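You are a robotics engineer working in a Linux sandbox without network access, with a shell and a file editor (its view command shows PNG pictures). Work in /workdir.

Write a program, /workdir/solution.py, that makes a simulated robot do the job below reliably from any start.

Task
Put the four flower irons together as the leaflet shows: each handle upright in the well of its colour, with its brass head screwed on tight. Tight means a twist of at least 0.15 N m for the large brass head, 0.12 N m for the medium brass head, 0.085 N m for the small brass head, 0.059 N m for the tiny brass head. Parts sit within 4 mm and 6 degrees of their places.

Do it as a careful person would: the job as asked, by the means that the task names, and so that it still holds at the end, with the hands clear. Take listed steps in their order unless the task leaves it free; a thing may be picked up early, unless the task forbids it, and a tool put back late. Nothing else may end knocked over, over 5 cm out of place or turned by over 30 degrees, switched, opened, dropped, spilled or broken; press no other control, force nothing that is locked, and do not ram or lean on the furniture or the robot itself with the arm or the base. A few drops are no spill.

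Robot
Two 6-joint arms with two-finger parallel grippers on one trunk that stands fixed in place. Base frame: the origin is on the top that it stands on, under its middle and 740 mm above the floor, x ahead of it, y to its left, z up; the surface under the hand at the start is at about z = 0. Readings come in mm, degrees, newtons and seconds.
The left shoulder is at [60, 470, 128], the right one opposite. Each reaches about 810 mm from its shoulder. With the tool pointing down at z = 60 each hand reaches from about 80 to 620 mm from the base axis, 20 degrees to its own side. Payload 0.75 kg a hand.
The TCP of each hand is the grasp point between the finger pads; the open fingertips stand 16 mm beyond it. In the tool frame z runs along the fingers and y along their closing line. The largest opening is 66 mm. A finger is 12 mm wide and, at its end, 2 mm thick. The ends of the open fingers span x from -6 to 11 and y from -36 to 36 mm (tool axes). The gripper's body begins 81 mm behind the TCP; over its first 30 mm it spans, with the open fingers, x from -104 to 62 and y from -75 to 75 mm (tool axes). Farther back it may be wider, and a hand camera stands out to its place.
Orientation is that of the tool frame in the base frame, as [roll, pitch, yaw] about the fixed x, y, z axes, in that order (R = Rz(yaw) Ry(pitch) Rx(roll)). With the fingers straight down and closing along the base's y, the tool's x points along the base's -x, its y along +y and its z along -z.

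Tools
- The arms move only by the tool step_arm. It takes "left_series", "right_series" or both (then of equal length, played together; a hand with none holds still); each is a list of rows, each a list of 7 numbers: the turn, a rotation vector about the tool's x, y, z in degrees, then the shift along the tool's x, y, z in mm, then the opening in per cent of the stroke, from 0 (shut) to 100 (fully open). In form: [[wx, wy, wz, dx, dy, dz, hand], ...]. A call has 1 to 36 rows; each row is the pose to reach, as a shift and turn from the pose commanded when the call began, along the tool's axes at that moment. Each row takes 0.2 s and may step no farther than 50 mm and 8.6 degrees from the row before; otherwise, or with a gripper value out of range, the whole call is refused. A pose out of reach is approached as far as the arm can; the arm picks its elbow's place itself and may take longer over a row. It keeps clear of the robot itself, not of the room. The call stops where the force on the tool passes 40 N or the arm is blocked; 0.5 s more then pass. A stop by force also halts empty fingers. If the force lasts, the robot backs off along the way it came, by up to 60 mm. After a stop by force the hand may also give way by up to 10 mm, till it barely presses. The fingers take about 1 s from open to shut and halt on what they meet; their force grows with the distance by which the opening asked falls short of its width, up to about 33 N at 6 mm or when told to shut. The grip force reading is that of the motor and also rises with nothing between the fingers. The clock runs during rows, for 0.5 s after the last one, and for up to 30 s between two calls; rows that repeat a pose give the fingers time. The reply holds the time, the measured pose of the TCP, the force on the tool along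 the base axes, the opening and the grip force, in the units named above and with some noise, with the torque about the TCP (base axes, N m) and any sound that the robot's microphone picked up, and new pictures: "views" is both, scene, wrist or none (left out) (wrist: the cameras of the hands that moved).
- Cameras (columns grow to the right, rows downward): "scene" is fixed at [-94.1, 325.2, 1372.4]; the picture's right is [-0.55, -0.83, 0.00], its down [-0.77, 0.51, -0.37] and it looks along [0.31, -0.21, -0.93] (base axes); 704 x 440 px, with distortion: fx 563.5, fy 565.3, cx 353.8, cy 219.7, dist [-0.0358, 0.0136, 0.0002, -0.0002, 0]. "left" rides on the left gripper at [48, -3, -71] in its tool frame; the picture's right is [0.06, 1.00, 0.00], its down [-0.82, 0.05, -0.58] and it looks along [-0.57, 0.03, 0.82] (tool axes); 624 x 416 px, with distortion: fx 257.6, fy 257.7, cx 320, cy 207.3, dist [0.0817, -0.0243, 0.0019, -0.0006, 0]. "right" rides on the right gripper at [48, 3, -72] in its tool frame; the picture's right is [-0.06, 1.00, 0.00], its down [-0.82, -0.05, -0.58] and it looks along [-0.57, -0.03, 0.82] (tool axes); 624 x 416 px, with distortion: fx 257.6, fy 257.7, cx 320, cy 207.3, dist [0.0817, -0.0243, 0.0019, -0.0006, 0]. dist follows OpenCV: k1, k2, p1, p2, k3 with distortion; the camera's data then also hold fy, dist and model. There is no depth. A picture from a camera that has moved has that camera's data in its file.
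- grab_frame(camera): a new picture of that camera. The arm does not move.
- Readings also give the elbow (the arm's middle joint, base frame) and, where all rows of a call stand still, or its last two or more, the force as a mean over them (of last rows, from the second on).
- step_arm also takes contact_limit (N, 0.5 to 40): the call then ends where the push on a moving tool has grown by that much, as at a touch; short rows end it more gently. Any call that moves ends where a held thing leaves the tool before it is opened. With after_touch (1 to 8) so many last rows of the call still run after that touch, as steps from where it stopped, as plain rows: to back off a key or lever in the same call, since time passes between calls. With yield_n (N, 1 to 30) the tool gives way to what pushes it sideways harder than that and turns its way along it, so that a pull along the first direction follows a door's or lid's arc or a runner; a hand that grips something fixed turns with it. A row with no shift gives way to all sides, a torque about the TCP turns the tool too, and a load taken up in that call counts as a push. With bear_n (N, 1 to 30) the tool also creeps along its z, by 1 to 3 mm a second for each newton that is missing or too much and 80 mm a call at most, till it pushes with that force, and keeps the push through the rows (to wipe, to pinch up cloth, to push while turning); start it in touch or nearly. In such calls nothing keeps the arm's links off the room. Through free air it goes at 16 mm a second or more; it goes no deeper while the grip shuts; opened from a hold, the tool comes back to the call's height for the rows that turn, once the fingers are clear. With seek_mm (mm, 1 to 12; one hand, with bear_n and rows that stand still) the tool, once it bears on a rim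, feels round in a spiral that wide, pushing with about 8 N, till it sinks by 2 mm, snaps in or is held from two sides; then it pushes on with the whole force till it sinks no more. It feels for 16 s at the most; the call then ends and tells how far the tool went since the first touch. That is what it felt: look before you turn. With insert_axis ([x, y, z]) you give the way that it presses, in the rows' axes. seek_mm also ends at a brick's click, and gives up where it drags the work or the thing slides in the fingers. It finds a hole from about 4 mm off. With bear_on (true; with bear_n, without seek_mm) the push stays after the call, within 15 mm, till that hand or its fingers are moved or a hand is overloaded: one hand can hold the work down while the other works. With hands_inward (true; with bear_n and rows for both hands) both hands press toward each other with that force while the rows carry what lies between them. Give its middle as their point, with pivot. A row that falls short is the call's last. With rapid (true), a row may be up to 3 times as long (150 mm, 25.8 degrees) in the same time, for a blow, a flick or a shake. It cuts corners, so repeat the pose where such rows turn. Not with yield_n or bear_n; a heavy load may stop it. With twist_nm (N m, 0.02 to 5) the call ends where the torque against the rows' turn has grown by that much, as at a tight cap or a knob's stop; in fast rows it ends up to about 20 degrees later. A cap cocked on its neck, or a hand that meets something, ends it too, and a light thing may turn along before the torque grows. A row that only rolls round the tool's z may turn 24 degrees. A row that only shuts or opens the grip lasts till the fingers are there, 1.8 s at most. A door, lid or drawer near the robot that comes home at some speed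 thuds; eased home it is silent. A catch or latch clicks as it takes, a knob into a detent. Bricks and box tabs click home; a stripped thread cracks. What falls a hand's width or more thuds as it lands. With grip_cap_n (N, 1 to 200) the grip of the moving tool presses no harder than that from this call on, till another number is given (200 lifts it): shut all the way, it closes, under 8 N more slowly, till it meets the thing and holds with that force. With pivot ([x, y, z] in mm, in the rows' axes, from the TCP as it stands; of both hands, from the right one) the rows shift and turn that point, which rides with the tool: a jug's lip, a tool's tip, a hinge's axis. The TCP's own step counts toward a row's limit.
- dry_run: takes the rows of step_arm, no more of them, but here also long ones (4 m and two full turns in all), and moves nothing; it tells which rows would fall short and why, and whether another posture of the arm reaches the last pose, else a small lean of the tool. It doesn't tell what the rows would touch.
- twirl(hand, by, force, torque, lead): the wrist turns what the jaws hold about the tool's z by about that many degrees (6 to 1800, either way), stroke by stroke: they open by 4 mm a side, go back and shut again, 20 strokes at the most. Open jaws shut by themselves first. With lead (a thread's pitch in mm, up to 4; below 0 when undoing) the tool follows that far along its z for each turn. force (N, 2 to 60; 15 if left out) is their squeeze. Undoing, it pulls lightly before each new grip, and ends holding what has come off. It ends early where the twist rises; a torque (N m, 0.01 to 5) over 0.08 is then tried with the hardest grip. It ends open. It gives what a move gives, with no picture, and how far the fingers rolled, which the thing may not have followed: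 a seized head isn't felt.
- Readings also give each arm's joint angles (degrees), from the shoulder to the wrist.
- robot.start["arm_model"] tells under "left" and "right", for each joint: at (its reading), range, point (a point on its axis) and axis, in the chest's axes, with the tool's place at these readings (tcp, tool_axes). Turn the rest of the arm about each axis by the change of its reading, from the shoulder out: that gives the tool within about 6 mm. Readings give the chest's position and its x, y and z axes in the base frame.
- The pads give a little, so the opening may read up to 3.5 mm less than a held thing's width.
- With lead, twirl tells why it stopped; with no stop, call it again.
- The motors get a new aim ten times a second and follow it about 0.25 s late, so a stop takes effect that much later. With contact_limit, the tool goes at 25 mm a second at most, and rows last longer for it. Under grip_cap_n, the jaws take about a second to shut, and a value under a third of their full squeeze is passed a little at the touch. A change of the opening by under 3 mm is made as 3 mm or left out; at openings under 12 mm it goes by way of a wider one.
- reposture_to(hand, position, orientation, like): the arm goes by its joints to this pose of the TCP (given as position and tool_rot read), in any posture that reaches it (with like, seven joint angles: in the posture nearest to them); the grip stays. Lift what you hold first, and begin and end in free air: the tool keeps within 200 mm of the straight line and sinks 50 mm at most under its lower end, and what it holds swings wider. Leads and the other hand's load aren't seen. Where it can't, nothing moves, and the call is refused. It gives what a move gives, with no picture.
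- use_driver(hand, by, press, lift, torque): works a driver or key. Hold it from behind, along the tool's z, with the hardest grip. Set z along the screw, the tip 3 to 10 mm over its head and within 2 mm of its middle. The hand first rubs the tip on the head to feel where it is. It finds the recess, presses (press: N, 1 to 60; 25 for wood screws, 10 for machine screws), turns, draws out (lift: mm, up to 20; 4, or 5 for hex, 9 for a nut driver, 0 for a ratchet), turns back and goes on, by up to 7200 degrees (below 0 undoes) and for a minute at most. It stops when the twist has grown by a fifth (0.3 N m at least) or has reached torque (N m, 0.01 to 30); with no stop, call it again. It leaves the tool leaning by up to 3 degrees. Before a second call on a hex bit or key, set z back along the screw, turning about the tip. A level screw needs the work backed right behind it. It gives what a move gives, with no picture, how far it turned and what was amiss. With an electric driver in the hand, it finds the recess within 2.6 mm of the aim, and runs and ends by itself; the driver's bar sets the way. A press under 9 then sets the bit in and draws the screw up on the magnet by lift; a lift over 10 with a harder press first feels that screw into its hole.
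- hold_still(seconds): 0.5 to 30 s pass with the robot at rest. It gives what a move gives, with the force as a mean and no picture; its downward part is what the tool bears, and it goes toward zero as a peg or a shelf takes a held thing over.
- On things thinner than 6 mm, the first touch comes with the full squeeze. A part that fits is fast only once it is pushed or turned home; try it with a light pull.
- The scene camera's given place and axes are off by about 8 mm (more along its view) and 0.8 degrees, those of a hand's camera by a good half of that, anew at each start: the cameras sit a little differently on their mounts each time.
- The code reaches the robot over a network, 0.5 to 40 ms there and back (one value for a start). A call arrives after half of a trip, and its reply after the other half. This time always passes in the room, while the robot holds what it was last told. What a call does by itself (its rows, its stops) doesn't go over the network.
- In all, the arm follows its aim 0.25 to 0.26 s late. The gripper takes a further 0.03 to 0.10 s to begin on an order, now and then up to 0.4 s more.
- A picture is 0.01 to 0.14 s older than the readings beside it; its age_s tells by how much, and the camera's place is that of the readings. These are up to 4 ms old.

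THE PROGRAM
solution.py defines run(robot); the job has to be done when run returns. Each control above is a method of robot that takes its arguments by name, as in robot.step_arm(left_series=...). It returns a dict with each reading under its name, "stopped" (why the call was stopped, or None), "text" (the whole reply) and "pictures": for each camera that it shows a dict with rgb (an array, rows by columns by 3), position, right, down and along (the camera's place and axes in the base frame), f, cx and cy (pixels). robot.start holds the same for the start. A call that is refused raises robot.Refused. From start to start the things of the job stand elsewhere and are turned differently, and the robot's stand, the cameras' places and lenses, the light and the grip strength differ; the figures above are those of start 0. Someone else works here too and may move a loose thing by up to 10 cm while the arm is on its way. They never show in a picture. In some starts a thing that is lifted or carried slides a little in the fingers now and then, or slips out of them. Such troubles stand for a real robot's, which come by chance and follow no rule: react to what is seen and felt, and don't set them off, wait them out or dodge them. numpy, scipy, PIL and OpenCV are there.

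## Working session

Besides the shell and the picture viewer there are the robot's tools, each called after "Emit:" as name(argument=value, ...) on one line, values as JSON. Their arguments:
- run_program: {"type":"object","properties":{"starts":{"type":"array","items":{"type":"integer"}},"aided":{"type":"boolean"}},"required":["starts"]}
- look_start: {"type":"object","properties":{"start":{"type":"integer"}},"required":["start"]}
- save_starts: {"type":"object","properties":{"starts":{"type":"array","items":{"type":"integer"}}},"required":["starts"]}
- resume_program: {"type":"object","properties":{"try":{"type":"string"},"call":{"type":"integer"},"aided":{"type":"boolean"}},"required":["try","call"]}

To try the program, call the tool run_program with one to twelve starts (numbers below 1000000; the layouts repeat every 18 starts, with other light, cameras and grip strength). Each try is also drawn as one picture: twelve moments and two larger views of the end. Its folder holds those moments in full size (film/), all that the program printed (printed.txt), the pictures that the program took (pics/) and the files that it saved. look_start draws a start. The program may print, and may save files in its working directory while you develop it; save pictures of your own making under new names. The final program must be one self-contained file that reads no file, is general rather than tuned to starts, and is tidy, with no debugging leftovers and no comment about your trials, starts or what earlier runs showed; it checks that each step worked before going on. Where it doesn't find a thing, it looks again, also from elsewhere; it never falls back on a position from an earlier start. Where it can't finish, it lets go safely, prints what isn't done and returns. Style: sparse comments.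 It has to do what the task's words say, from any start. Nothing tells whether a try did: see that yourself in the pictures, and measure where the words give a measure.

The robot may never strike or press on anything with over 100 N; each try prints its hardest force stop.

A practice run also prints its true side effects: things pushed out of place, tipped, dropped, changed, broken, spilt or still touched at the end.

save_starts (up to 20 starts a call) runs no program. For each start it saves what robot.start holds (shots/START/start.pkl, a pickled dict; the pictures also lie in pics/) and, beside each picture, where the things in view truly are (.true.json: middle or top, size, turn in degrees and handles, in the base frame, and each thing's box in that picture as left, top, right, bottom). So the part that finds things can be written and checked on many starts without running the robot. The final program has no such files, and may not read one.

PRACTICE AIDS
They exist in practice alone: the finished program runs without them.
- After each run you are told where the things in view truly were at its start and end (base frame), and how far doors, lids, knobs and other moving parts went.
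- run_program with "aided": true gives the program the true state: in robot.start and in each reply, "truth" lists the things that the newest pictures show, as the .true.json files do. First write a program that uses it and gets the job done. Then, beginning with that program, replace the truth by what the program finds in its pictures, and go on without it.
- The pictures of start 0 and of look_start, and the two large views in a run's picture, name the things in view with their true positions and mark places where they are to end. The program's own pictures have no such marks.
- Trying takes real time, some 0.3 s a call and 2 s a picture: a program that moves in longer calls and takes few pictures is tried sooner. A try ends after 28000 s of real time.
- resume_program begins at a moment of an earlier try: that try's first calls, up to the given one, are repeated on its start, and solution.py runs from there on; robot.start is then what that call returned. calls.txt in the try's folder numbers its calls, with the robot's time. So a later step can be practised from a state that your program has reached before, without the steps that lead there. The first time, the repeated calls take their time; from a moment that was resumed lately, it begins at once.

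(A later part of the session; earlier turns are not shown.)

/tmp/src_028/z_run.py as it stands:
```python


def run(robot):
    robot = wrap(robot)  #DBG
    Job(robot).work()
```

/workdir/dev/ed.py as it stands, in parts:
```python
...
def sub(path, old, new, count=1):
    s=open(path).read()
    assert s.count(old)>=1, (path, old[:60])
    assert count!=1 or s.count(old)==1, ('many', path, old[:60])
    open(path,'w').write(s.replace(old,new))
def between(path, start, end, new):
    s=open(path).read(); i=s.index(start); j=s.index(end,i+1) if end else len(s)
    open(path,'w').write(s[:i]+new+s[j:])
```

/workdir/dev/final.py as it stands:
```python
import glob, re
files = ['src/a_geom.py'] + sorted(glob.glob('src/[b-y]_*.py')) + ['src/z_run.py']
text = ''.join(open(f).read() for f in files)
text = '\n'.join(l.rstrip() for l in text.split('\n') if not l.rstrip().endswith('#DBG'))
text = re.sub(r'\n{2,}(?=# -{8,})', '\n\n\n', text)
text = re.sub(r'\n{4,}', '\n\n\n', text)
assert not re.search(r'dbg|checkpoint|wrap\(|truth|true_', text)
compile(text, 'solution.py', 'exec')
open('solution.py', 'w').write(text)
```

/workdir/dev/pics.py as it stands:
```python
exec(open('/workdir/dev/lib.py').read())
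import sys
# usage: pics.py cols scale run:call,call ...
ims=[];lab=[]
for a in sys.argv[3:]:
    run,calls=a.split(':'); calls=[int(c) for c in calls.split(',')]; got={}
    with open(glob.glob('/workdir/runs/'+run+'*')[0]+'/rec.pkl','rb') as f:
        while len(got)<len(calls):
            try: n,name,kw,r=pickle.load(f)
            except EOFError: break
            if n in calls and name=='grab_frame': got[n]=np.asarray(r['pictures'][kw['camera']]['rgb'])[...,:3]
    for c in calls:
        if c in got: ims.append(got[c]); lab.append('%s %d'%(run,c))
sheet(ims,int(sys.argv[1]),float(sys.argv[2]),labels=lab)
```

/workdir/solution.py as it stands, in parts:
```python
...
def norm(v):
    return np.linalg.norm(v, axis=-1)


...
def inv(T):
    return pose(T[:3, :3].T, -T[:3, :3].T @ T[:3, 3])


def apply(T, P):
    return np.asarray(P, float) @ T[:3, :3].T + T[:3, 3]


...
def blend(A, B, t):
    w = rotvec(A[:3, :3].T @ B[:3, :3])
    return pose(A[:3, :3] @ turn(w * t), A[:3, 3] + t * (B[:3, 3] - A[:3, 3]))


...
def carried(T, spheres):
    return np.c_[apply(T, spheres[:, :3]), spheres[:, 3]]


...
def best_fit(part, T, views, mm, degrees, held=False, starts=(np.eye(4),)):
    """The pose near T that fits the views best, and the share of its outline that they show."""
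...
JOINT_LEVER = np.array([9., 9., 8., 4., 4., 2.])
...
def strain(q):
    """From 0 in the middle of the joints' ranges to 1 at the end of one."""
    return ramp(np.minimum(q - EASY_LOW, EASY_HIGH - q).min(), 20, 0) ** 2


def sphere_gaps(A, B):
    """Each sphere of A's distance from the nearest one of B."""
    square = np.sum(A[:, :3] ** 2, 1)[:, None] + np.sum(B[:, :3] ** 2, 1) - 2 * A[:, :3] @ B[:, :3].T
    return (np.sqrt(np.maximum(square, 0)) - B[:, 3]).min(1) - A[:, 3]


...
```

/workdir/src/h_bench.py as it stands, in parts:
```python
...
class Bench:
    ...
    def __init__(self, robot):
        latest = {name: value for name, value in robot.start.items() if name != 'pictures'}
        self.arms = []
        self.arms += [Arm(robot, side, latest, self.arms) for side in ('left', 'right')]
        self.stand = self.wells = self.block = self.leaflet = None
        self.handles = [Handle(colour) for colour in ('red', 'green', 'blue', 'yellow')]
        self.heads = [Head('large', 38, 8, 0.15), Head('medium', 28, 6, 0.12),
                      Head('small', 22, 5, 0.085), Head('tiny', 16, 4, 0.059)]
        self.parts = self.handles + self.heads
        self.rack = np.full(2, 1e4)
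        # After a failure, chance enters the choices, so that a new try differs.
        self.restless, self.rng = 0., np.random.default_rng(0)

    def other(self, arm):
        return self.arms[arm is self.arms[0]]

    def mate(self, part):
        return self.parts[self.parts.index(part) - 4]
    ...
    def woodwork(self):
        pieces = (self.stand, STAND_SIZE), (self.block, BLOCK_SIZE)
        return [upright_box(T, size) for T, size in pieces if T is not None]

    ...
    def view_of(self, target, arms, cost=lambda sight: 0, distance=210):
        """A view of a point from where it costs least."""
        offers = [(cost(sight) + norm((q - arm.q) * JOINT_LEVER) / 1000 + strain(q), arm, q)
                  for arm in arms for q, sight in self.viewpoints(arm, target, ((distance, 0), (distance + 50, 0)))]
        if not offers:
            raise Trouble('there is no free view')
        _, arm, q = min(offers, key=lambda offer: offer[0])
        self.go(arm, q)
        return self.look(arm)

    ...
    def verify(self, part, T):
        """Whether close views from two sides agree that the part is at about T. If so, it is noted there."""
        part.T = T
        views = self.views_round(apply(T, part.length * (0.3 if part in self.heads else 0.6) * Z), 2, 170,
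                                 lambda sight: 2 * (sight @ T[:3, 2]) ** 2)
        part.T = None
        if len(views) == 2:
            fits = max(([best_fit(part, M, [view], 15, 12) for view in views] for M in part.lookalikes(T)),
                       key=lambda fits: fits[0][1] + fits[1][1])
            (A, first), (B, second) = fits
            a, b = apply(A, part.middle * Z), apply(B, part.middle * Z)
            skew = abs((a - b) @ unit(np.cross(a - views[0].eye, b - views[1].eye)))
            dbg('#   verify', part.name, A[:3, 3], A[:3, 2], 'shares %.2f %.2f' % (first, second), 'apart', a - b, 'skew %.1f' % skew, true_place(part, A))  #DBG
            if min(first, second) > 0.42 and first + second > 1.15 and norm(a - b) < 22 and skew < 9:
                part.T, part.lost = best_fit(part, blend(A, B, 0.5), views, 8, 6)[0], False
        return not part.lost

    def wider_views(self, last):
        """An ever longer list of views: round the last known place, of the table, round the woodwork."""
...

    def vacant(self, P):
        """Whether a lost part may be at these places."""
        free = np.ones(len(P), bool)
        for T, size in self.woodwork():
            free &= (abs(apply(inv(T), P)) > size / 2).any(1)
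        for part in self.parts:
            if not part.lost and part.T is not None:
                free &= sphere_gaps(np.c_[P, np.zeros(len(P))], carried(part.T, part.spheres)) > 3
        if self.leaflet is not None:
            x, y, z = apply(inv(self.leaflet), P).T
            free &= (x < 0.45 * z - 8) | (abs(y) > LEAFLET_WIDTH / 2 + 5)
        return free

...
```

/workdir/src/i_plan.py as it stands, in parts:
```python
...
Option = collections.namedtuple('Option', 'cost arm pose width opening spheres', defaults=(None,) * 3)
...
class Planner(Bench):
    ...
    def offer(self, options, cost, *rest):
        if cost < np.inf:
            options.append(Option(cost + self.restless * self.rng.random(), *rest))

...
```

View /workdir/runs/041_start1025/film.png

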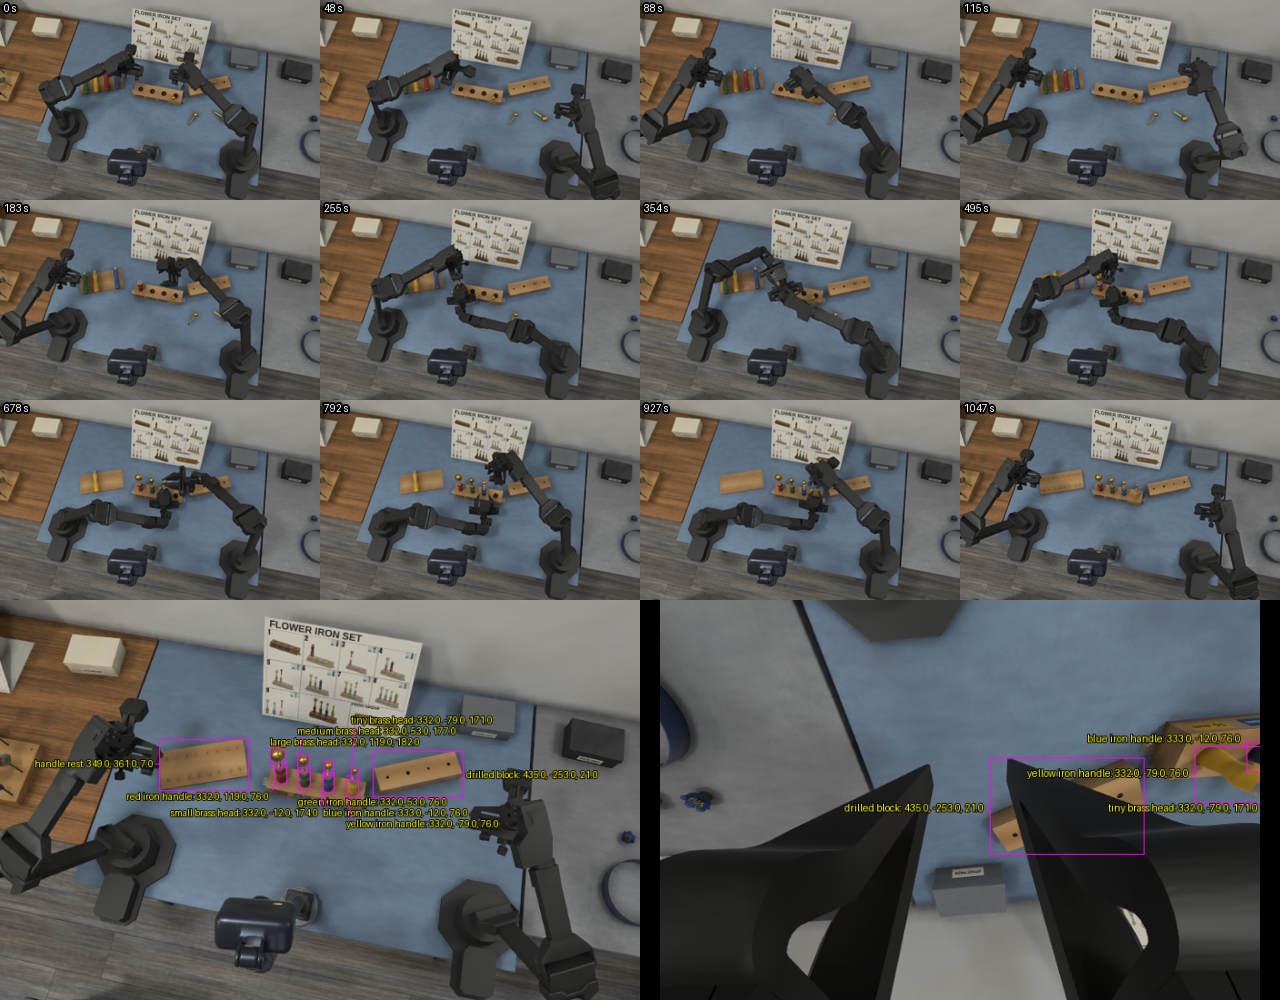

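```bash
cd /workdir; export OMP_NUM_THREADS=1; f=runs/041_start1017/dbg.txt; n=$(grep -n 'search tiny head None' $f | cut -d: -f1); grep -n 'block\|leaflet\|candidate tiny\|found' $f | head -24 | cut -c1-140; sed -n "$n,$((n+90))p" $f | grep '^#\|picture\|candidate' | cut -c1-170 | head -40; n=$(grep -n 'search tiny head \[' $f | cut -d: -f1);  sed -n "$n,$((n+130))p" $f | grep '^#' | cut -c1-170 | head -14
```

```text
95:leaflet 0.8058835 [404.  28.] 4.0
96:block 0.89836407 [ 296.68 -247.65] -0.9094869837076677
131:   candidate tiny head [355.57 142.5    8.91] [ 0.41 -0.91 -0.02] 136 0.2 10
132:   candidate tiny head [ 295.22 -277.91   82.94] [ 0.  0. -1.] 83 0.21 8
133:   candidate tiny head [ 117.15 -303.11   10.2 ] [-0.51 -0.86 -0.05] 247 0.71 5
134:   candidate tiny head [390.02  76.63  17.45] [-0.52  0.85 -0.07] 146 0.19 10
135:   found small head [ 115.92 -305.88   12.13] [-0.51 -0.86 -0.1 ] 0.851727882048477
136:   found blue handle [277.87 309.96  22.37] [0.99 0.12 0.  ] 0.8056175047338523
137:   found large head [385.89  87.61  19.64] [-0.51  0.84 -0.18] 0.7496992376022941
138:   found medium head [ 436.2  -267.52   15.44] [ 0.11 -0.98 -0.14] 0.7114790906539433
139:   found green handle [256.9  489.32  22.61] [0.99 0.11 0.  ] 0.6626914275655695
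140:   found red handle [271.31 369.81  21.26] [0.99 0.13 0.01] 0.6523238147181425
141:   found yellow handle [263.77 429.81  23.12] [ 0.99  0.11 -0.02] 0.601505975371674
156:   candidate tiny head [352.5  138.77   9.59] [ 0.6  -0.8  -0.05] 69 0.3 3
157:   candidate tiny head [ 390.82 -112.43  126.02] [ 0.18 -0.91 -0.36] 37 0.54 1
158:   candidate tiny head [ 174.1  -141.33  122.71] [0.25 0.78 0.58] 38 0.35 1
159:   candidate tiny head [ 163.61 -172.26  101.51] [0.34 0.77 0.53] 44 0.41 1
204:   candidate tiny head [ 295.82 -278.01   84.59] [ 0.01  0.   -1.  ] 79 0.3 5
205:   candidate tiny head [353.08 139.46  10.41] [ 0.51 -0.86 -0.03] 91 0.29 4
206:   candidate tiny head [ 438.51 -299.79   19.18] [-0.42 -0.17  0.89] 96 0.24 4
207:   candidate tiny head [ 122.12 -310.89  102.55] [ 0.07 -0.    1.  ] 41 0.2 2
218:block 0.8898592 [ 296.41 -248.  ] -0.7890987510055599
225:   candidate tiny head [ 295.7  -278.05   84.5 ] [ 0.01  0.   -1.  ] 80 0.25 6
226:   candidate tiny head [ 121.54 -310.19   94.8 ] [ 0.03 -0.02  1.  ] 51 0.17 3
# search tiny head None
   [call 63 picture {'camera': 'left'}]
   [call 65 picture {'camera': 'left'}]
   [call 67 picture {'camera': 'left'}]
   [call 69 picture {'camera': 'left'}]
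   [call 71 picture {'camera': 'left'}]
   [call 73 picture {'camera': 'left'}]
   candidate tiny head [352.5  138.77   9.59] [ 0.6  -0.8  -0.05] 69 0.3 3
   candidate tiny head [ 390.82 -112.43  126.02] [ 0.18 -0.91 -0.36] 37 0.54 1
   candidate tiny head [ 174.1  -141.33  122.71] [0.25 0.78 0.58] 38 0.35 1
   candidate tiny head [ 163.61 -172.26  101.51] [0.34 0.77 0.53] 44 0.41 1
#   candidate 0.30 6
   [call 75 picture {'camera': 'right'}]
   [call 77 picture {'camera': 'right'}]
#   verify tiny head [ 348.94 -164.64  185.47] [-0.38 -0.71  0.59] shares 0.45 0.00 apart [-41.88 -52.21  59.45] skew 6.3 
#   candidate 0.24 6
   [call 79 picture {'camera': 'right'}]
   [call 81 picture {'camera': 'right'}]
#   verify tiny head [ 163.61 -172.26  101.51] [0.34 0.77 0.53] shares 0.00 0.00 apart [0. 0. 0.] skew 0.0 
#   candidate 0.21 6
   [call 83 picture {'camera': 'right'}]
   [call 86 picture {'camera': 'left'}]
#   verify tiny head [353.34 134.14  14.12] [-0.52 -0.5   0.69] shares 0.49 0.42 apart [ -7.12  -9.21 -12.44] skew 5.9 
   [call 89 picture {'camera': 'right'}]
   [call 91 picture {'camera': 'right'}]
   [call 93 picture {'camera': 'right'}]
   [call 95 picture {'camera': 'right'}]
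   [call 97 picture {'camera': 'right'}]
   [call 99 picture {'camera': 'right'}]
   candidate tiny head [ 295.82 -278.01   84.59] [ 0.01  0.   -1.  ] 79 0.3 5
   candidate tiny head [353.08 139.46  10.41] [ 0.51 -0.86 -0.03] 91 0.29 4
   candidate tiny head [ 438.51 -299.79   19.18] [-0.42 -0.17  0.89] 96 0.24 4
   candidate tiny head [ 122.12 -310.89  102.55] [ 0.07 -0.    1.  ] 41 0.2 2
#   candidate 0.22 12
   [call 101 picture {'camera': 'right'}]
   [call 103 picture {'camera': 'right'}]
#   verify tiny head [ 309.   -273.93   77.29] [ 0.06 -0.27 -0.96] shares 0.48 0.60 apart [10.46  7.38  5.49] skew 7.2 
   [call 105 picture {'camera': 'right'}]
   [call 107 picture {'camera': 'left'}]
   [call 109 picture {'camera': 'right'}]
# search tiny head [ 441.5  -286.74    3.31]
#   candidate 0.63 3
#   verify tiny head [ 297.01 -273.07   70.29] [ 0.28 -0.09 -0.96] shares 0.62 1.00 apart [ 3.42 -0.26 -1.98] skew 1.7 
# pick tiny head right cost 1.3 axis [-0.95 -0.    0.31] tool z [-0.46  0.69 -0.57] 38.0
# moved False [-0.05 16.55 -0.16 -3.03  0.15  2.87]
# pick tiny head right cost 1.2 axis [-0.91  0.    0.42] tool z [-0.69  0.59 -0.42] 38.0
# steady yellow handle left cost 1.828869380175743 tool z [ 0.91  0.16 -0.37]
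# hover cost 1.2 tool z [-0.31  0.85 -0.42]
#   gauge [ 2.99 -2.29 10.95] bore [280.57 -25.17 140.69] clues 3 res 1.3 tilt 0.3 
#      pecked [ 2.13  3.5  -6.41]
#      rise 0.3 F [ 0.7  0.4 -7.8] lift 3.7 holder -0.1
#      rise 0.3 F [-0.1 -0.3 -8.8] lift 6.6 holder -0.2
# confirm tiny head (array([-2.77,  2.85, -3.54]), np.float64(5.923542468306743))
# tighten tiny head right cost 1.3840923266677627 tool z [-0. -0. -1.]
```

```bash
cd /workdir; export OMP_NUM_THREADS=1; f=runs/041_start1017/dbg.txt; n=$(grep -n 'call 109 pic' $f | cut -d: -f1); sed -n "$n,$((n+70))p" $f | grep '^#\|picture' | cut -c1-170 | head -16; grep picture $f | sed -n '15,28p' | sed 's/.*call \([0-9]*\).*/\1/' | paste -sd,; python3 dev/pics.py 3 0.75 041_start1017:89,91,97,99,101,103
```

```text
   [call 109 picture {'camera': 'right'}]
#   candidate 0.24 15
   [call 111 picture {'camera': 'right'}]
   [call 113 picture {'camera': 'right'}]
#   verify tiny head [ 439.02 -289.75   16.02] [ 0.09 -0.54  0.84] shares 0.69 0.65 apart [-0.29 -0.01  5.58] skew 0.5 
# pick red handle left cost 1.2 axis [-0.97  0.   -0.26] tool z [-0.25 -0.03 -0.97] 42.8
   [call 117 picture {'camera': 'left'}]
   [call 119 picture {'camera': 'left'}]
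   [call 123 picture {'camera': 'left'}]
# hover cost 1.6 tool z [ 0.74  0.62 -0.25]
   [call 125 picture {'camera': 'left'}]
   [call 128 picture {'camera': 'right'}]
   [call 135 picture {'camera': 'right'}]
# confirm red handle (array([-0.46,  2.38, -0.37]), np.float64(0.2628158980186334))
34,36,38,40,42,44,46,48,50,52,54,56,58,60
```

View /tmp/a.png

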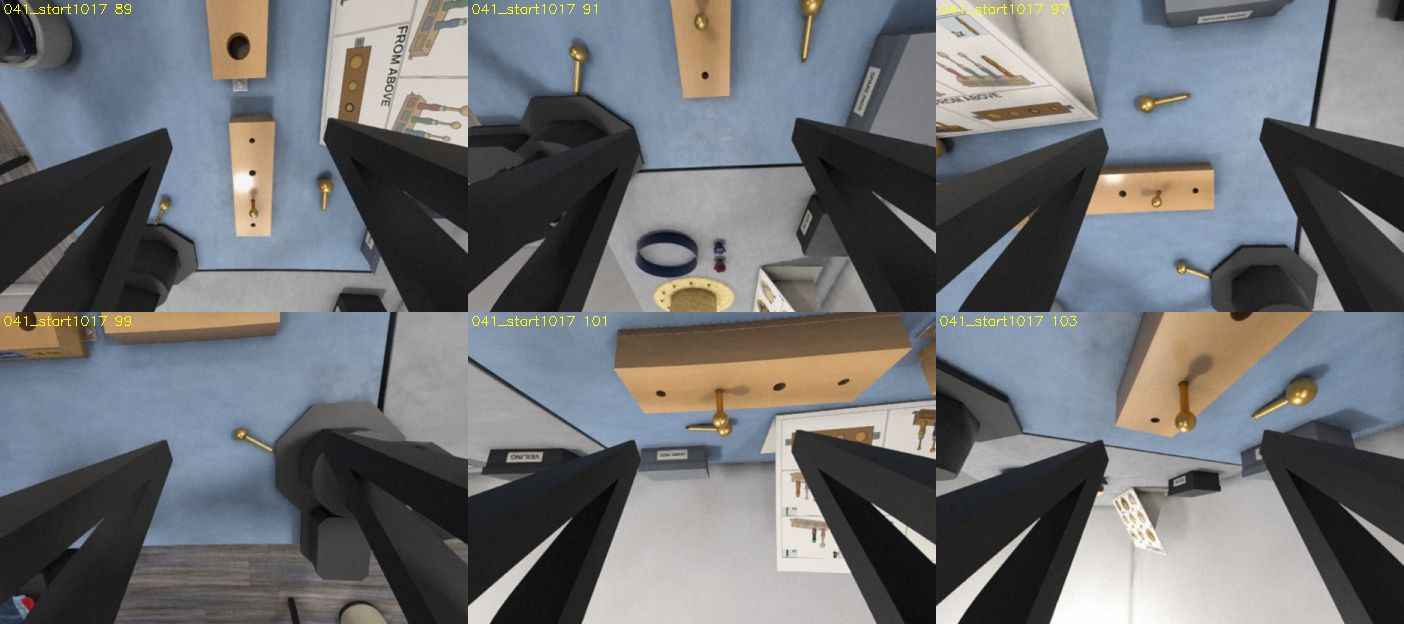

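```bash
cd /workdir; python3 - <<'E'
import sys; sys.path.insert(0,'dev')
from ed import *
sub('src/h_bench.py','''            if min(first, second) > 0.42 and first + second > 1.15 and norm(a - b) < 22 and skew < 9:
                part.T, part.lost = best_fit(part, blend(A, B, 0.5), views, 8, 6)[0], False
''','''            if min(first, second) > 0.42 and first + second > 1.15 and norm(a - b) < 22 and skew < 9:
                T = best_fit(part, blend(A, B, 0.5), views, 8, 6)[0]
                if self.unclaimed(apply(T, [part.middle * Z]))[0]:
                    part.T, part.lost = T, False
''')
between('src/h_bench.py','''    def vacant(self, P):''','''        if self.leaflet is not None:
            x, y, z''','''    def unclaimed(self, P):
        """Whether these places lie outside all parts that have been found."""
        free = np.ones(len(P), bool)
        for part in self.parts:
            if not part.lost and part.T is not None:
                free &= sphere_gaps(np.c_[P, np.zeros(len(P))], carried(part.T, part.spheres)) > 3
        return free

    def vacant(self, P):
        """Whether a lost part may be at these places."""
        free = self.unclaimed(P)
        for T, size in self.woodwork():
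            free &= (abs(apply(inv(T), P)) > size / 2).any(1)
''')
sub('src/h_bench.py','''        offers = [(cost(sight) + norm((q - arm.q) * JOINT_LEVER) / 1000 + strain(q), arm, q)
''','''        offers = [(cost(sight) + norm((q - arm.q) * JOINT_LEVER) / 1000 + strain(q) + self.whim(), arm, q)
''')
sub('src/h_bench.py','''        # After a failure, chance enters the choices, so that a new try differs.
        self.restless, self.rng = 0., np.random.default_rng(0)
''','''        self.restless, self.rng = 0., np.random.default_rng(0)

    def whim(self):
        """A random cost that grows with each failure, so that a new try differs from the last."""
        return self.restless * self.rng.random()
''')
sub('src/i_plan.py','''Option(cost + self.restless * self.rng.random(), *rest)''','''Option(cost + self.whim(), *rest)''')
E
grep -n 'verify(' src/*.py; python3 dev/final.py; awk 'length>120{print FILENAME": "FNR": "length}' solution.py; dev/build.sh src/z_run.py
```

```text
src/h_bench.py:231:    def verify(self, part, T):
src/h_bench.py:270:        if may_be_home and (last is None or norm((last - place)[:3, 3]) < 30) and self.verify(part, place):
src/h_bench.py:277:                    if self.verify(part, T):
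```

Emit:
run_program(starts=[1017,1009,2001,2002,2003,2004,2005,2006], aided=false)

```text
start 1017: the program ran to its end; ended at 1241 s after 809 calls; force stops 0; side effects: none; picture: runs/042_start1017/film.png
truly, at the start (base frame, mm): red iron handle middle [331.0, 378.0, 22.0], turned -83.0 degrees; green iron handle middle [315.0, 497.0, 22.0], turned -83.0 degrees; blue iron handle middle [338.0, 318.0, 22.0], turned -83.0 degrees; yellow iron handle middle [323.0, 437.0, 22.0], turned -83.0 degrees; large brass head middle [369.0, 113.0, 13.0], turned -152.0 degrees; medium brass head middle [444.0, -293.0, 10.0], turned -81.0 degrees; small brass head middle [105.0, -332.0, 8.0], turned -121.0 degrees; tiny brass head middle [300.0, -277.0, 45.0], turned -90.0 degrees; leaflet middle [499.0, 36.0, 133.0], turned -85.0 degrees; handle rest middle [327.0, 407.0, 7.0], turned -83.0 degrees; drilled block middle [300.0, -247.0, 21.0], turned -90.0 degrees
truly, at the end (base frame, mm): red iron handle middle [283.0, 169.0, 76.0], turned -65.0 degrees; green iron handle middle [283.0, 103.0, 76.0], turned 89.0 degrees; blue iron handle middle [284.0, 38.0, 76.0], turned -41.0 degrees; yellow iron handle middle [283.0, -30.0, 76.0], turned -110.0 degrees; large brass head middle [282.0, 169.0, 182.0], turned -43.0 degrees; medium brass head middle [283.0, 103.0, 177.0], turned -67.0 degrees; small brass head middle [284.0, 38.0, 174.0], turned -48.0 degrees; tiny brass head middle [283.0, -30.0, 171.0], turned 59.0 degrees; handle rest middle [327.0, 407.0, 7.0], turned -83.0 degrees; drilled block middle [300.0, -247.0, 21.0], turned -90.0 degrees
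Trouble: the green handle has slipped out of the fingers
The large head is on the red handle, tightened with 0.34 N m.
The medium head is on the green handle, tightened with 0.20 N m.
The small head is on the blue handle, tightened with 0.19 N m.
The tiny head is on the yellow handle, tightened with 0.12 N m.

start 1009: the program ran to its end; ended at 1072 s after 725 calls; force stops 0; side effects: none; picture: runs/042_start1009/film.png
truly, at the start (base frame, mm): red iron handle middle [245.0, 294.0, 22.0], turned -89.0 degrees; green iron handle middle [242.0, 414.0, 22.0], turned -89.0 degrees; blue iron handle middle [247.0, 234.0, 22.0], turned -89.0 degrees; yellow iron handle middle [244.0, 354.0, 22.0], turned -89.0 degrees; large brass head middle [427.0, -277.0, 13.0], turned 77.0 degrees; medium brass head middle [259.0, -232.0, 10.0], turned 46.0 degrees; small brass head middle [404.0, -12.0, 8.0], turned 61.0 degrees; tiny brass head middle [358.0, -325.0, 45.0], turned -90.0 degrees; drilled block middle [358.0, -295.0, 21.0], turned -90.0 degrees; leaflet middle [604.0, -52.0, 133.0], turned -90.0 degrees; handle rest middle [245.0, 324.0, 7.0], turned -89.0 degrees
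truly, at the end (base frame, mm): red iron handle middle [332.0, 119.0, 76.0], turned -151.0 degrees; green iron handle middle [332.0, 52.0, 76.0], turned -72.0 degrees; blue iron handle middle [333.0, -13.0, 76.0], turned -65.0 degrees; yellow iron handle middle [333.0, -79.0, 76.0], turned -81.0 degrees; large brass head middle [332.0, 119.0, 182.0], turned -32.0 degrees; medium brass head middle [332.0, 52.0, 177.0], turned -69.0 degrees; small brass head middle [333.0, -13.0, 174.0], turned -52.0 degrees; tiny brass head middle [333.0, -79.0, 171.0], turned -110.0 degrees; handle rest middle [244.0, 325.0, 7.0], turned -89.0 degrees; drilled block middle [357.0, -295.0, 21.0], turned -90.0 degrees
Trouble: the red handle has slipped out of the fingers
The large head is on the red handle, tightened with 0.21 N m.
The medium head is on the green handle, tightened with 0.19 N m.
The small head is on the blue handle, tightened with 0.15 N m.
The tiny head is on the yellow handle, tightened with 0.11 N m.

start 2001: the program ran to its end; ended at 1001 s after 701 calls; force stops 0; side effects: none; picture: runs/042_start2001/film.png
truly, at the start (base frame, mm): red iron handle middle [381.0, 222.0, 22.0], turned -75.0 degrees; green iron handle middle [349.0, 338.0, 22.0], turned -75.0 degrees; blue iron handle middle [397.0, 164.0, 22.0], turned -75.0 degrees; yellow iron handle middle [365.0, 280.0, 22.0], turned -75.0 degrees; large brass head middle [96.0, -295.0, 13.0], turned -144.0 degrees; medium brass head middle [493.0, -351.0, 10.0], turned 108.0 degrees; small brass head middle [202.0, -9.0, 8.0], turned -98.0 degrees; tiny brass head middle [327.0, -379.0, 45.0], turned -86.0 degrees; handle rest middle [373.0, 251.0, 7.0], turned -75.0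 degrees; drilled block middle [325.0, -349.0, 21.0], turned -86.0 degrees; leaflet middle [587.0, -30.0, 133.0], turned -90.0 degrees
truly, at the end (base frame, mm): red iron handle middle [283.0, 69.0, 76.0], turned -87.0 degrees; green iron handle middle [283.0, 3.0, 76.0], turned -92.0 degrees; blue iron handle middle [283.0, -63.0, 76.0], turned -38.0 degrees; yellow iron handle middle [283.0, -129.0, 76.0], turned -89.0 degrees; large brass head middle [282.0, 69.0, 182.0], turned -45.0 degrees; medium brass head middle [283.0, 4.0, 177.0], turned -48.0 degrees; small brass head middle [283.0, -62.0, 174.0], turned -164.0 degrees; tiny brass head middle [283.0, -129.0, 171.0], turned -29.0 degrees; drilled block middle [324.0, -349.0, 21.0], turned -86.0 degrees; handle rest middle [373.0, 251.0, 7.0], turned -75.0 degrees; cream rose middle [162.0, 805.0, 71.0], turned 180.0 degrees
The large head is on the red handle, tightened with 0.23 N m.
The medium head is on the green handle, tightened with 0.21 N m.
The small head is on the blue handle, tightened with 0.19 N m.
The tiny head is on the yellow handle, tightened with 0.14 N m.

start 2002: the program ran to its end; ended at 978 s after 682 calls; force stops 0; side effects: none; picture: runs/042_start2002/film.png
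truly, at the start (base frame, mm): red iron handle middle [254.0, 272.0, 22.0], turned -62.0 degrees; green iron handle middle [197.0, 377.0, 22.0], turned -62.0 degrees; blue iron handle middle [283.0, 219.0, 22.0], turned -62.0 degrees; yellow iron handle middle [226.0, 324.0, 22.0], turned -62.0 degrees; large brass head middle [252.0, -434.0, 13.0], turned -156.0 degrees; medium brass head middle [420.0, -273.0, 10.0], turned -59.0 degrees; small brass head middle [392.0, -430.0, 8.0], turned 69.0 degrees; tiny brass head middle [292.0, -254.0, 45.0], turned -73.0 degrees; drilled block middle [283.0, -225.0, 21.0], turned -73.0 degrees; leaflet middle [598.0, 121.0, 133.0], turned -86.0 degrees; handle rest middle [240.0, 298.0, 7.0], turned -62.0 degrees; grey stock box middle [648.0, -430.0, 29.0], turned -88.0 degrees
truly, at the end (base frame, mm): red iron handle middle [333.0, 119.0, 76.0], turned 160.0 degrees; green iron handle middle [332.0, 52.0, 76.0], turned -62.0 degrees; blue iron handle middle [333.0, -13.0, 76.0], turned -59.0 degrees; yellow iron handle middle [333.0, -79.0, 76.0], turned -96.0 degrees; large brass head middle [333.0, 119.0, 182.0], turned -67.0 degrees; medium brass head middle [332.0, 52.0, 177.0], turned -48.0 degrees; small brass head middle [333.0, -13.0, 174.0], turned -66.0 degrees; tiny brass head middle [333.0, -79.0, 171.0], turned -115.0 degrees; handle rest middle [240.0, 298.0, 7.0], turned -62.0 degrees; drilled block middle [282.0, -226.0, 21.0], turned -73.0 degrees
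The large head is on the red handle, tightened with 0.22 N m.
The medium head is on the green handle, tightened with 0.22 N m.
The small head is on the blue handle, tightened with 0.18 N m.
The tiny head is on the yellow handle, tightened with 0.12 N m.

start 2003: the program ran to its end; ended at 1030 s after 748 calls; force stops 0; side effects: none; picture: runs/042_start2003/film.png
truly, at the start (base frame, mm): red iron handle middle [259.0, 255.0, 22.0], turned -74.0 degrees; green iron handle middle [225.0, 370.0, 22.0], turned -74.0 degrees; blue iron handle middle [275.0, 197.0, 22.0], turned -74.0 degrees; yellow iron handle middle [242.0, 312.0, 22.0], turned -74.0 degrees; large brass head middle [366.0, -159.0, 13.0], turned -60.0 degrees; medium brass head middle [521.0, -330.0, 10.0], turned 142.0 degrees; small brass head middle [303.0, -287.0, 8.0], turned -99.0 degrees; tiny brass head middle [189.0, -302.0, 45.0], turned -55.0 degrees; drilled block middle [172.0, -278.0, 21.0], turned -55.0 degrees; leaflet middle [545.0, 75.0, 133.0], turned -93.0 degrees; handle rest middle [250.0, 284.0, 7.0], turned -74.0 degrees
truly, at the end (base frame, mm): red iron handle middle [283.0, 69.0, 76.0], turned 147.0 degrees; green iron handle middle [282.0, 3.0, 76.0], turned -110.0 degrees; blue iron handle middle [283.0, -63.0, 76.0], turned -67.0 degrees; yellow iron handle middle [283.0, -129.0, 76.0], turned -92.0 degrees; large brass head middle [284.0, 69.0, 182.0], turned -73.0 degrees; medium brass head middle [282.0, 4.0, 177.0], turned -65.0 degrees; small brass head middle [283.0, -62.0, 174.0], turned -66.0 degrees; tiny brass head middle [283.0, -129.0, 171.0], turned -41.0 degrees; drilled block middle [172.0, -278.0, 21.0], turned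 -55.0 degrees; handle rest middle [249.0, 285.0, 7.0], turned -74.0 degrees; cream rose middle [162.0, 805.0, 71.0], turned 180.0 degrees
Trouble: the right arm stopped in row 2 (right hand): the held thing left the tool
The large head is on the red handle, tightened with 0.27 N m.
The medium head is on the green handle, tightened with 0.21 N m.
The small head is on the blue handle, tightened with 0.20 N m.
The tiny head is on the yellow handle, tightened with 0.10 N m.

start 2004: the program ran to its end; ended at 1084 s after 752 calls; force stops 0; side effects: none; picture: runs/042_start2004/film.png
truly, at the start (base frame, mm): red iron handle middle [289.0, 367.0, 22.0], turned -103.0 degrees; green iron handle middle [317.0, 484.0, 22.0], turned -103.0 degrees; blue iron handle middle [276.0, 308.0, 22.0], turned -103.0 degrees; yellow iron handle middle [303.0, 425.0, 22.0], turned -103.0 degrees; large brass head middle [331.0, -358.0, 13.0], turned -114.0 degrees; medium brass head middle [479.0, -161.0, 10.0], turned -156.0 degrees; small brass head middle [386.0, 120.0, 8.0], turned -119.0 degrees; leaflet middle [551.0, 141.0, 133.0], turned -98.0 degrees; handle rest middle [296.0, 396.0, 7.0], turned -103.0 degrees; drilled block middle [217.0, -245.0, 21.0], turned -80.0 degrees
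truly, at the end (base frame, mm): red iron handle middle [284.0, 169.0, 76.0], turned 144.0 degrees; green iron handle middle [283.0, 103.0, 76.0], turned -90.0 degrees; blue iron handle middle [283.0, 37.0, 76.0], turned -97.0 degrees; yellow iron handle middle [283.0, -29.0, 76.0], turned -76.0 degrees; medium brass head middle [283.0, 103.0, 177.0], turned -68.0 degrees; small brass head middle [283.0, 37.0, 174.0], turned -6.0 degrees; tiny brass head middle [283.0, -29.0, 171.0], turned -110.0 degrees; handle rest middle [296.0, 396.0, 7.0], turned -103.0 degrees; drilled block middle [217.0, -245.0, 21.0], turned -80.0 degrees
The large head is on the red handle, tightened with 0.25 N m.
The medium head is on the green handle, tightened with 0.23 N m.
The small head is on the blue handle, tightened with 0.20 N m.
The tiny head is on the yellow handle, tightened with 0.16 N m.

start 2005: the program ran to its end; ended at 1309 s after 846 calls; force stops 0; side effects: none; picture: runs/042_start2005/film.png
truly, at the start (base frame, mm): red iron handle middle [339.0, 237.0, 22.0], turned -88.0 degrees; green iron handle middle [334.0, 357.0, 22.0], turned -88.0 degrees; blue iron handle middle [341.0, 177.0, 22.0], turned -88.0 degrees; yellow iron handle middle [336.0, 297.0, 22.0], turned -88.0 degrees; large brass head middle [320.0, -18.0, 13.0], turned -97.0 degrees; medium brass head middle [54.0, -300.0, 10.0], turned 107.0 degrees; small brass head middle [173.0, -68.0, 8.0], turned 63.0 degrees; tiny brass head middle [331.0, -351.0, 45.0], turned -62.0 degrees; leaflet middle [537.0, -30.0, 133.0], turned -90.0 degrees; handle rest middle [338.0, 267.0, 7.0], turned -88.0 degrees; drilled block middle [317.0, -324.0, 21.0], turned -62.0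 degrees
truly, at the end (base frame, mm): red iron handle middle [233.0, 69.0, 76.0], turned -87.0 degrees; green iron handle middle [233.0, 3.0, 76.0], turned 127.0 degrees; blue iron handle middle [233.0, -63.0, 76.0], turned 158.0 degrees; yellow iron handle middle [232.0, -128.0, 76.0], turned -105.0 degrees; large brass head middle [233.0, 70.0, 182.0], turned -64.0 degrees; medium brass head middle [233.0, 3.0, 177.0], turned -73.0 degrees; small brass head middle [233.0, -63.0, 174.0], turned -80.0 degrees; tiny brass head middle [232.0, -128.0, 173.0], turned -18.0 degrees; drilled block middle [317.0, -324.0, 21.0], turned -62.0 degrees; handle rest middle [337.0, 266.0, 7.0], turned -88.0 degrees; grey stock box middle [548.0, -480.0, 29.0], turned -88.0 degrees
Trouble: the fingers missed the medium head
Trouble: the right arm fell short
Trouble: the blue handle sits badly in the fingers
Trouble: the yellow handle sits badly in the fingers
Trouble: the yellow handle sits badly in the fingers
Trouble: the tiny head cannot be reached from above
Trouble: the tiny head cannot be reached from above
Trouble: the tiny head cannot be reached from above
Trouble: the tiny head cannot be reached from above
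Trouble: the tiny head cannot be reached from above
Trouble: the tiny head cannot be reached from above
Trouble: the tiny head cannot be reached from above
Trouble: the tiny head cannot be reached from above
The large head is on the red handle, tightened with 0.23 N m.
The medium head is on the green handle, tightened with 0.21 N m.
The small head is on the blue handle, tightened with 0.28 N m.
Not done: the tiny head is not tight.

start 2006: the program ran to its end; ended at 1008 s after 703 calls; force stops 0; side effects: none; picture: runs/042_start2006/film.png
truly, at the start (base frame, mm): red iron handle middle [293.0, 258.0, 22.0], turned -73.0 degrees; green iron handle middle [257.0, 373.0, 22.0], turned -73.0 degrees; blue iron handle middle [310.0, 201.0, 22.0], turned -73.0 degrees; yellow iron handle middle [275.0, 315.0, 22.0], turned -73.0 degrees; large brass head middle [370.0, -36.0, 13.0], turned 38.0 degrees; medium brass head middle [352.0, -148.0, 10.0], turned -143.0 degrees; small brass head middle [450.0, -411.0, 8.0], turned -11.0 degrees; tiny brass head middle [254.0, -350.0, 45.0], turned -57.0 degrees; handle rest middle [284.0, 287.0, 7.0], turned -73.0 degrees; leaflet middle [552.0, 45.0, 133.0], turned -98.0 degrees; drilled block middle [237.0, -325.0, 21.0], turned -57.0 degrees
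truly, at the end (base frame, mm): red iron handle middle [283.0, 69.0, 76.0], turned 144.0 degrees; green iron handle middle [283.0, 3.0, 76.0], turned -88.0 degrees; blue iron handle middle [282.0, -63.0, 76.0], turned -74.0 degrees; yellow iron handle middle [284.0, -130.0, 76.0], turned -76.0 degrees; large brass head middle [284.0, 69.0, 182.0], turned -19.0 degrees; medium brass head middle [283.0, 4.0, 177.0], turned -30.0 degrees; small brass head middle [282.0, -62.0, 174.0], turned -52.0 degrees; tiny brass head middle [283.0, -130.0, 171.0], turned -7.0 degrees; drilled block middle [237.0, -325.0, 21.0], turned -57.0 degrees; handle rest middle [283.0, 288.0, 7.0], turned -73.0 degrees
Trouble: the small head has slipped out of the fingers
The large head is on the red handle, tightened with 0.20 N m.
The medium head is on the green handle, tightened with 0.20 N m.
The small head is on the blue handle, tightened with 0.14 N m.
The tiny head is on the yellow handle, tightened with 0.10 N m.
```

```bash
cd /workdir; grep -n '^#\|checkpoint step' runs/042_start2005/dbg.txt | grep -v 'rise\|stroke\|checked\|leans' | cut -c1-170 | sed -n '12,110p'
```

```text
290:# confirm large head (array([-0.64,  2.39,  0.64]), np.float64(8.770098028692287))
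291:=== checkpoint step call 129
292:# tighten large head left cost 0.8528638458506055 tool z [-0.  0. -1.]
293:# steady red handle right cost 1.2966725732663096 tool z [-0.74  0.62 -0.26]
425:=== checkpoint step call 211
459:# lean red handle [5.77 6.7  0.  ] 
460:# steady red handle left cost 1.1515555881936068 tool z [-0.74 -0.62 -0.26]
478:#    tipping [ 1.97  7.44 -0.  ] 
491:#    tipping [-0.91  0.05 -0.  ] 
528:# lean red handle [ 0.07 -0.43  0.  ] 
529:=== checkpoint step call 233
530:=== checkpoint step call 233
531:# pick green handle left cost 1.2 axis [-0.97 -0.   -0.26] tool z [-0.25 -0.01 -0.97] 42.8
551:# hover cost 3.2 tool z [-0.84 -0.49 -0.24]
566:# hover cost 2.9 tool z [ 0.86 -0.5  -0.1 ]
582:# hover cost 3.2 tool z [-0.83 -0.48 -0.26]
621:# confirm green handle (array([-3.49,  4.84, -0.97]), np.float64(1.1474274814701344))
622:=== checkpoint step call 263
623:# pick medium head right cost 2.6 axis [-0.98  0.    0.17] tool z [-0.13 -0.01 -0.99] 50.0
630:#      an: row 5 (row 5: the arm would meet the robot's body; short by 11.0 mm and 1.0 degrees)
635:#      an: row 1 (row 1: the arm would meet the robot's body; short by 9.0 mm and 0.0 degrees)
641:# TROUBLE the fingers missed the medium head 
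646:=== checkpoint step call 276
647:# search medium head [  70.91 -327.3    11.99]
658:#   candidate 0.68 3
665:#   verify medium head [  64.43 -328.76    6.47] [-0.38  0.88 -0.27] shares 1.00 1.00 apart [-10.35   1.78   6.68] skew 0.3 
667:=== checkpoint step call 286
668:# pick medium head right cost 2.5 axis [-0.98  0.    0.17] tool z [-0.13 -0.02 -0.99] 50.0
675:#      an: row 7 (row 7: the arm would meet the robot's body; short by 8.0 mm and 0.0 degrees)
676:# TROUBLE the right arm fell short 
679:#      an: row 1 (row 1: the arm would meet the robot's body; short by 13.0 mm and 2.0 degrees)
682:=== checkpoint step call 295
683:# pick medium head right cost 1.6 axis [-1.    0.   -0.09] tool z [ 0.08 -0.24 -0.97] 50.0
701:# steady green handle left cost 2.5579188832257023 tool z [-0.91 -0.33 -0.26]
712:# hover cost 2.6 tool z [-0.18  0.98  0.08]
746:#   gauge [-0.74 -3.51 11.12] bore [240.76   5.13 140.41] clues 3 res 0.5 tilt 2.9 
764:#      pecked [ 3.48  5.85 -3.39]
787:# confirm medium head (array([-0.91,  4.03, -1.37]), np.float64(0.659935882697596))
788:=== checkpoint step call 338
789:# tighten medium head left cost 1.7546338909170232 tool z [ 0. -0. -1.]
790:# steady green handle right cost 1.5291085951461196 tool z [-0.84  0.48 -0.26]
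924:=== checkpoint step call 421
973:# lean green handle [-0.53 -0.1   0.  ] 
974:=== checkpoint step call 426
975:=== checkpoint step call 426
976:# pick blue handle left cost 3.7 axis [-0.97  0.   -0.26] tool z [-0.24 -0.52 -0.82] 42.8
1006:# hover cost 5.1 tool z [-0.77 -0.6  -0.2 ]
1020:# TROUBLE the blue handle sits badly in the fingers 
1023:# lay down blue handle [ 85.46 237.19  31.97]
1033:=== checkpoint step call 449
1034:# pick blue handle left cost 0.7 axis [-0.97 -0.   -0.26] tool z [ 0.23  0.18 -0.96] 42.8
1054:# hover cost 3.3 tool z [-0.85 -0.45 -0.26]
1094:# confirm blue handle (array([-0.93,  1.98, -0.05]), np.float64(0.8243429752667911))
1095:=== checkpoint step call 475
1096:# pick small head right cost 4.6 axis [-0.91  0.    0.42] tool z [ 0.14  0.29 -0.95] 35.0
1116:# steady blue handle left cost 3.4653881106919657 tool z [-0.84 -0.48 -0.26]
1126:# hover cost 1.1 tool z [-0.31  0.85 -0.42]
1148:#   gauge [ 2.4  -0.8  12.08] bore [239.39 -61.4  141.45] clues 3 res 0.9 tilt 1.7 
1162:#      pecked [ 4.87  7.11 -2.9 ]
1191:#   gauge [-4.56 -7.22 14.65] bore [240.42 -60.66 139.71] clues 3 res 0.6 tilt 5.7 
1208:#   gauge [ 0.9   0.69 14.59] bore [241.41 -60.83 140.99] clues 3 res 0.4 tilt 1.0 
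1226:#      pecked [ 1.48  4.39 -0.36]
1248:#   gauge [-2.42 -5.27 12.79] bore [243.11 -59.68 140.29] clues 3 res 0.4 tilt 3.3 
1266:#      pecked [ 4.17  4.34 -4.12]
1289:# confirm small head (array([-1.94,  3.3 , -3.12]), np.float64(3.613784595918272))
1290:=== checkpoint step call 548
1291:# tighten small head right cost 1.4578479396702893 tool z [-0. -0. -1.]
1292:# steady blue handle left cost 3.6707093062985936 tool z [-0.84 -0.48 -0.26]
1422:=== checkpoint step call 629
1456:# lean blue handle [-1.05  0.62  0.  ] 
1457:=== checkpoint step call 633
1458:=== checkpoint step call 633
1459:# pick yellow handle left cost 0.5 axis [-0.87 -0.   -0.5 ] tool z [-0.49 -0.02 -0.87] 42.8
1484:# TROUBLE the yellow handle sits badly in the fingers 
1486:# lay down yellow handle [ 74.34 220.27  23.17]
1497:=== checkpoint step call 654
1498:# pick yellow handle left cost 0.8 axis [-0.87  0.   -0.5 ] tool z [ 0.49 -0.01 -0.87] 42.8
1522:# TROUBLE the yellow handle sits badly in the fingers 
1523:# lay down yellow handle [ 83.85 237.01  23.03]
1533:=== checkpoint step call 672
1534:# pick yellow handle left cost 0.6 axis [-0.87  0.   -0.5 ] tool z [ 0.43  0.24 -0.87] 42.8
1554:# hover cost 5.6 tool z [ 0.78 -0.44 -0.45]
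1593:# confirm yellow handle (array([ 0.36,  1.44, -1.68]), np.float64(1.310238274930826))
1594:=== checkpoint step call 695
1595:# pick tiny head right cost 1.4 axis [-0.91  0.    0.42] tool z [-0.28  0.86 -0.42] 38.0
1614:# steady yellow handle left cost 3.1055493549976854 tool z [ 0.81 -0.3  -0.5 ]
1624:# hover cost 1.5 tool z [-0.84  0.33 -0.42]
1646:#   gauge [-6.64  6.82  6.69] bore [ 241.89 -129.64  145.4 ] clues 3 res 1.7 tilt 5.1 
1663:#   gauge [ 1.9   0.35 12.46] bore [ 243.44 -128.94  145.53] clues 3 res 0.6 tilt 3.0 
1674:#      pecked [ 0.56  7.36 -5.43]
1694:#   gauge [-0.05 -6.22 13.62] bore [ 241.33 -130.46  145.8 ] clues 3 res 1.8 tilt 4.8 
1712:#      pecked [ 2.71  7.37 -5.13]
1732:#   gauge [-3.05 -2.97 10.28] bore [ 244.09 -129.04  147.64] clues 3 res 0.8 tilt 1.6 
1750:#      pecked [ 2.22  6.2  -5.33]
1769:#   gauge [ 2.12 -4.53 12.88] bore [ 245.31 -129.3   147.56] clues 3 res 0.3 tilt 5.1 
1785:#      pecked [ 2.8   3.85 -9.37]
1806:# confirm tiny head (array([-5.14,  3.32, -4.29]), np.float64(4.9666512091528485))
1807:=== checkpoint step call 775
1808:# TROUBLE the tiny head cannot be reached from above 
```

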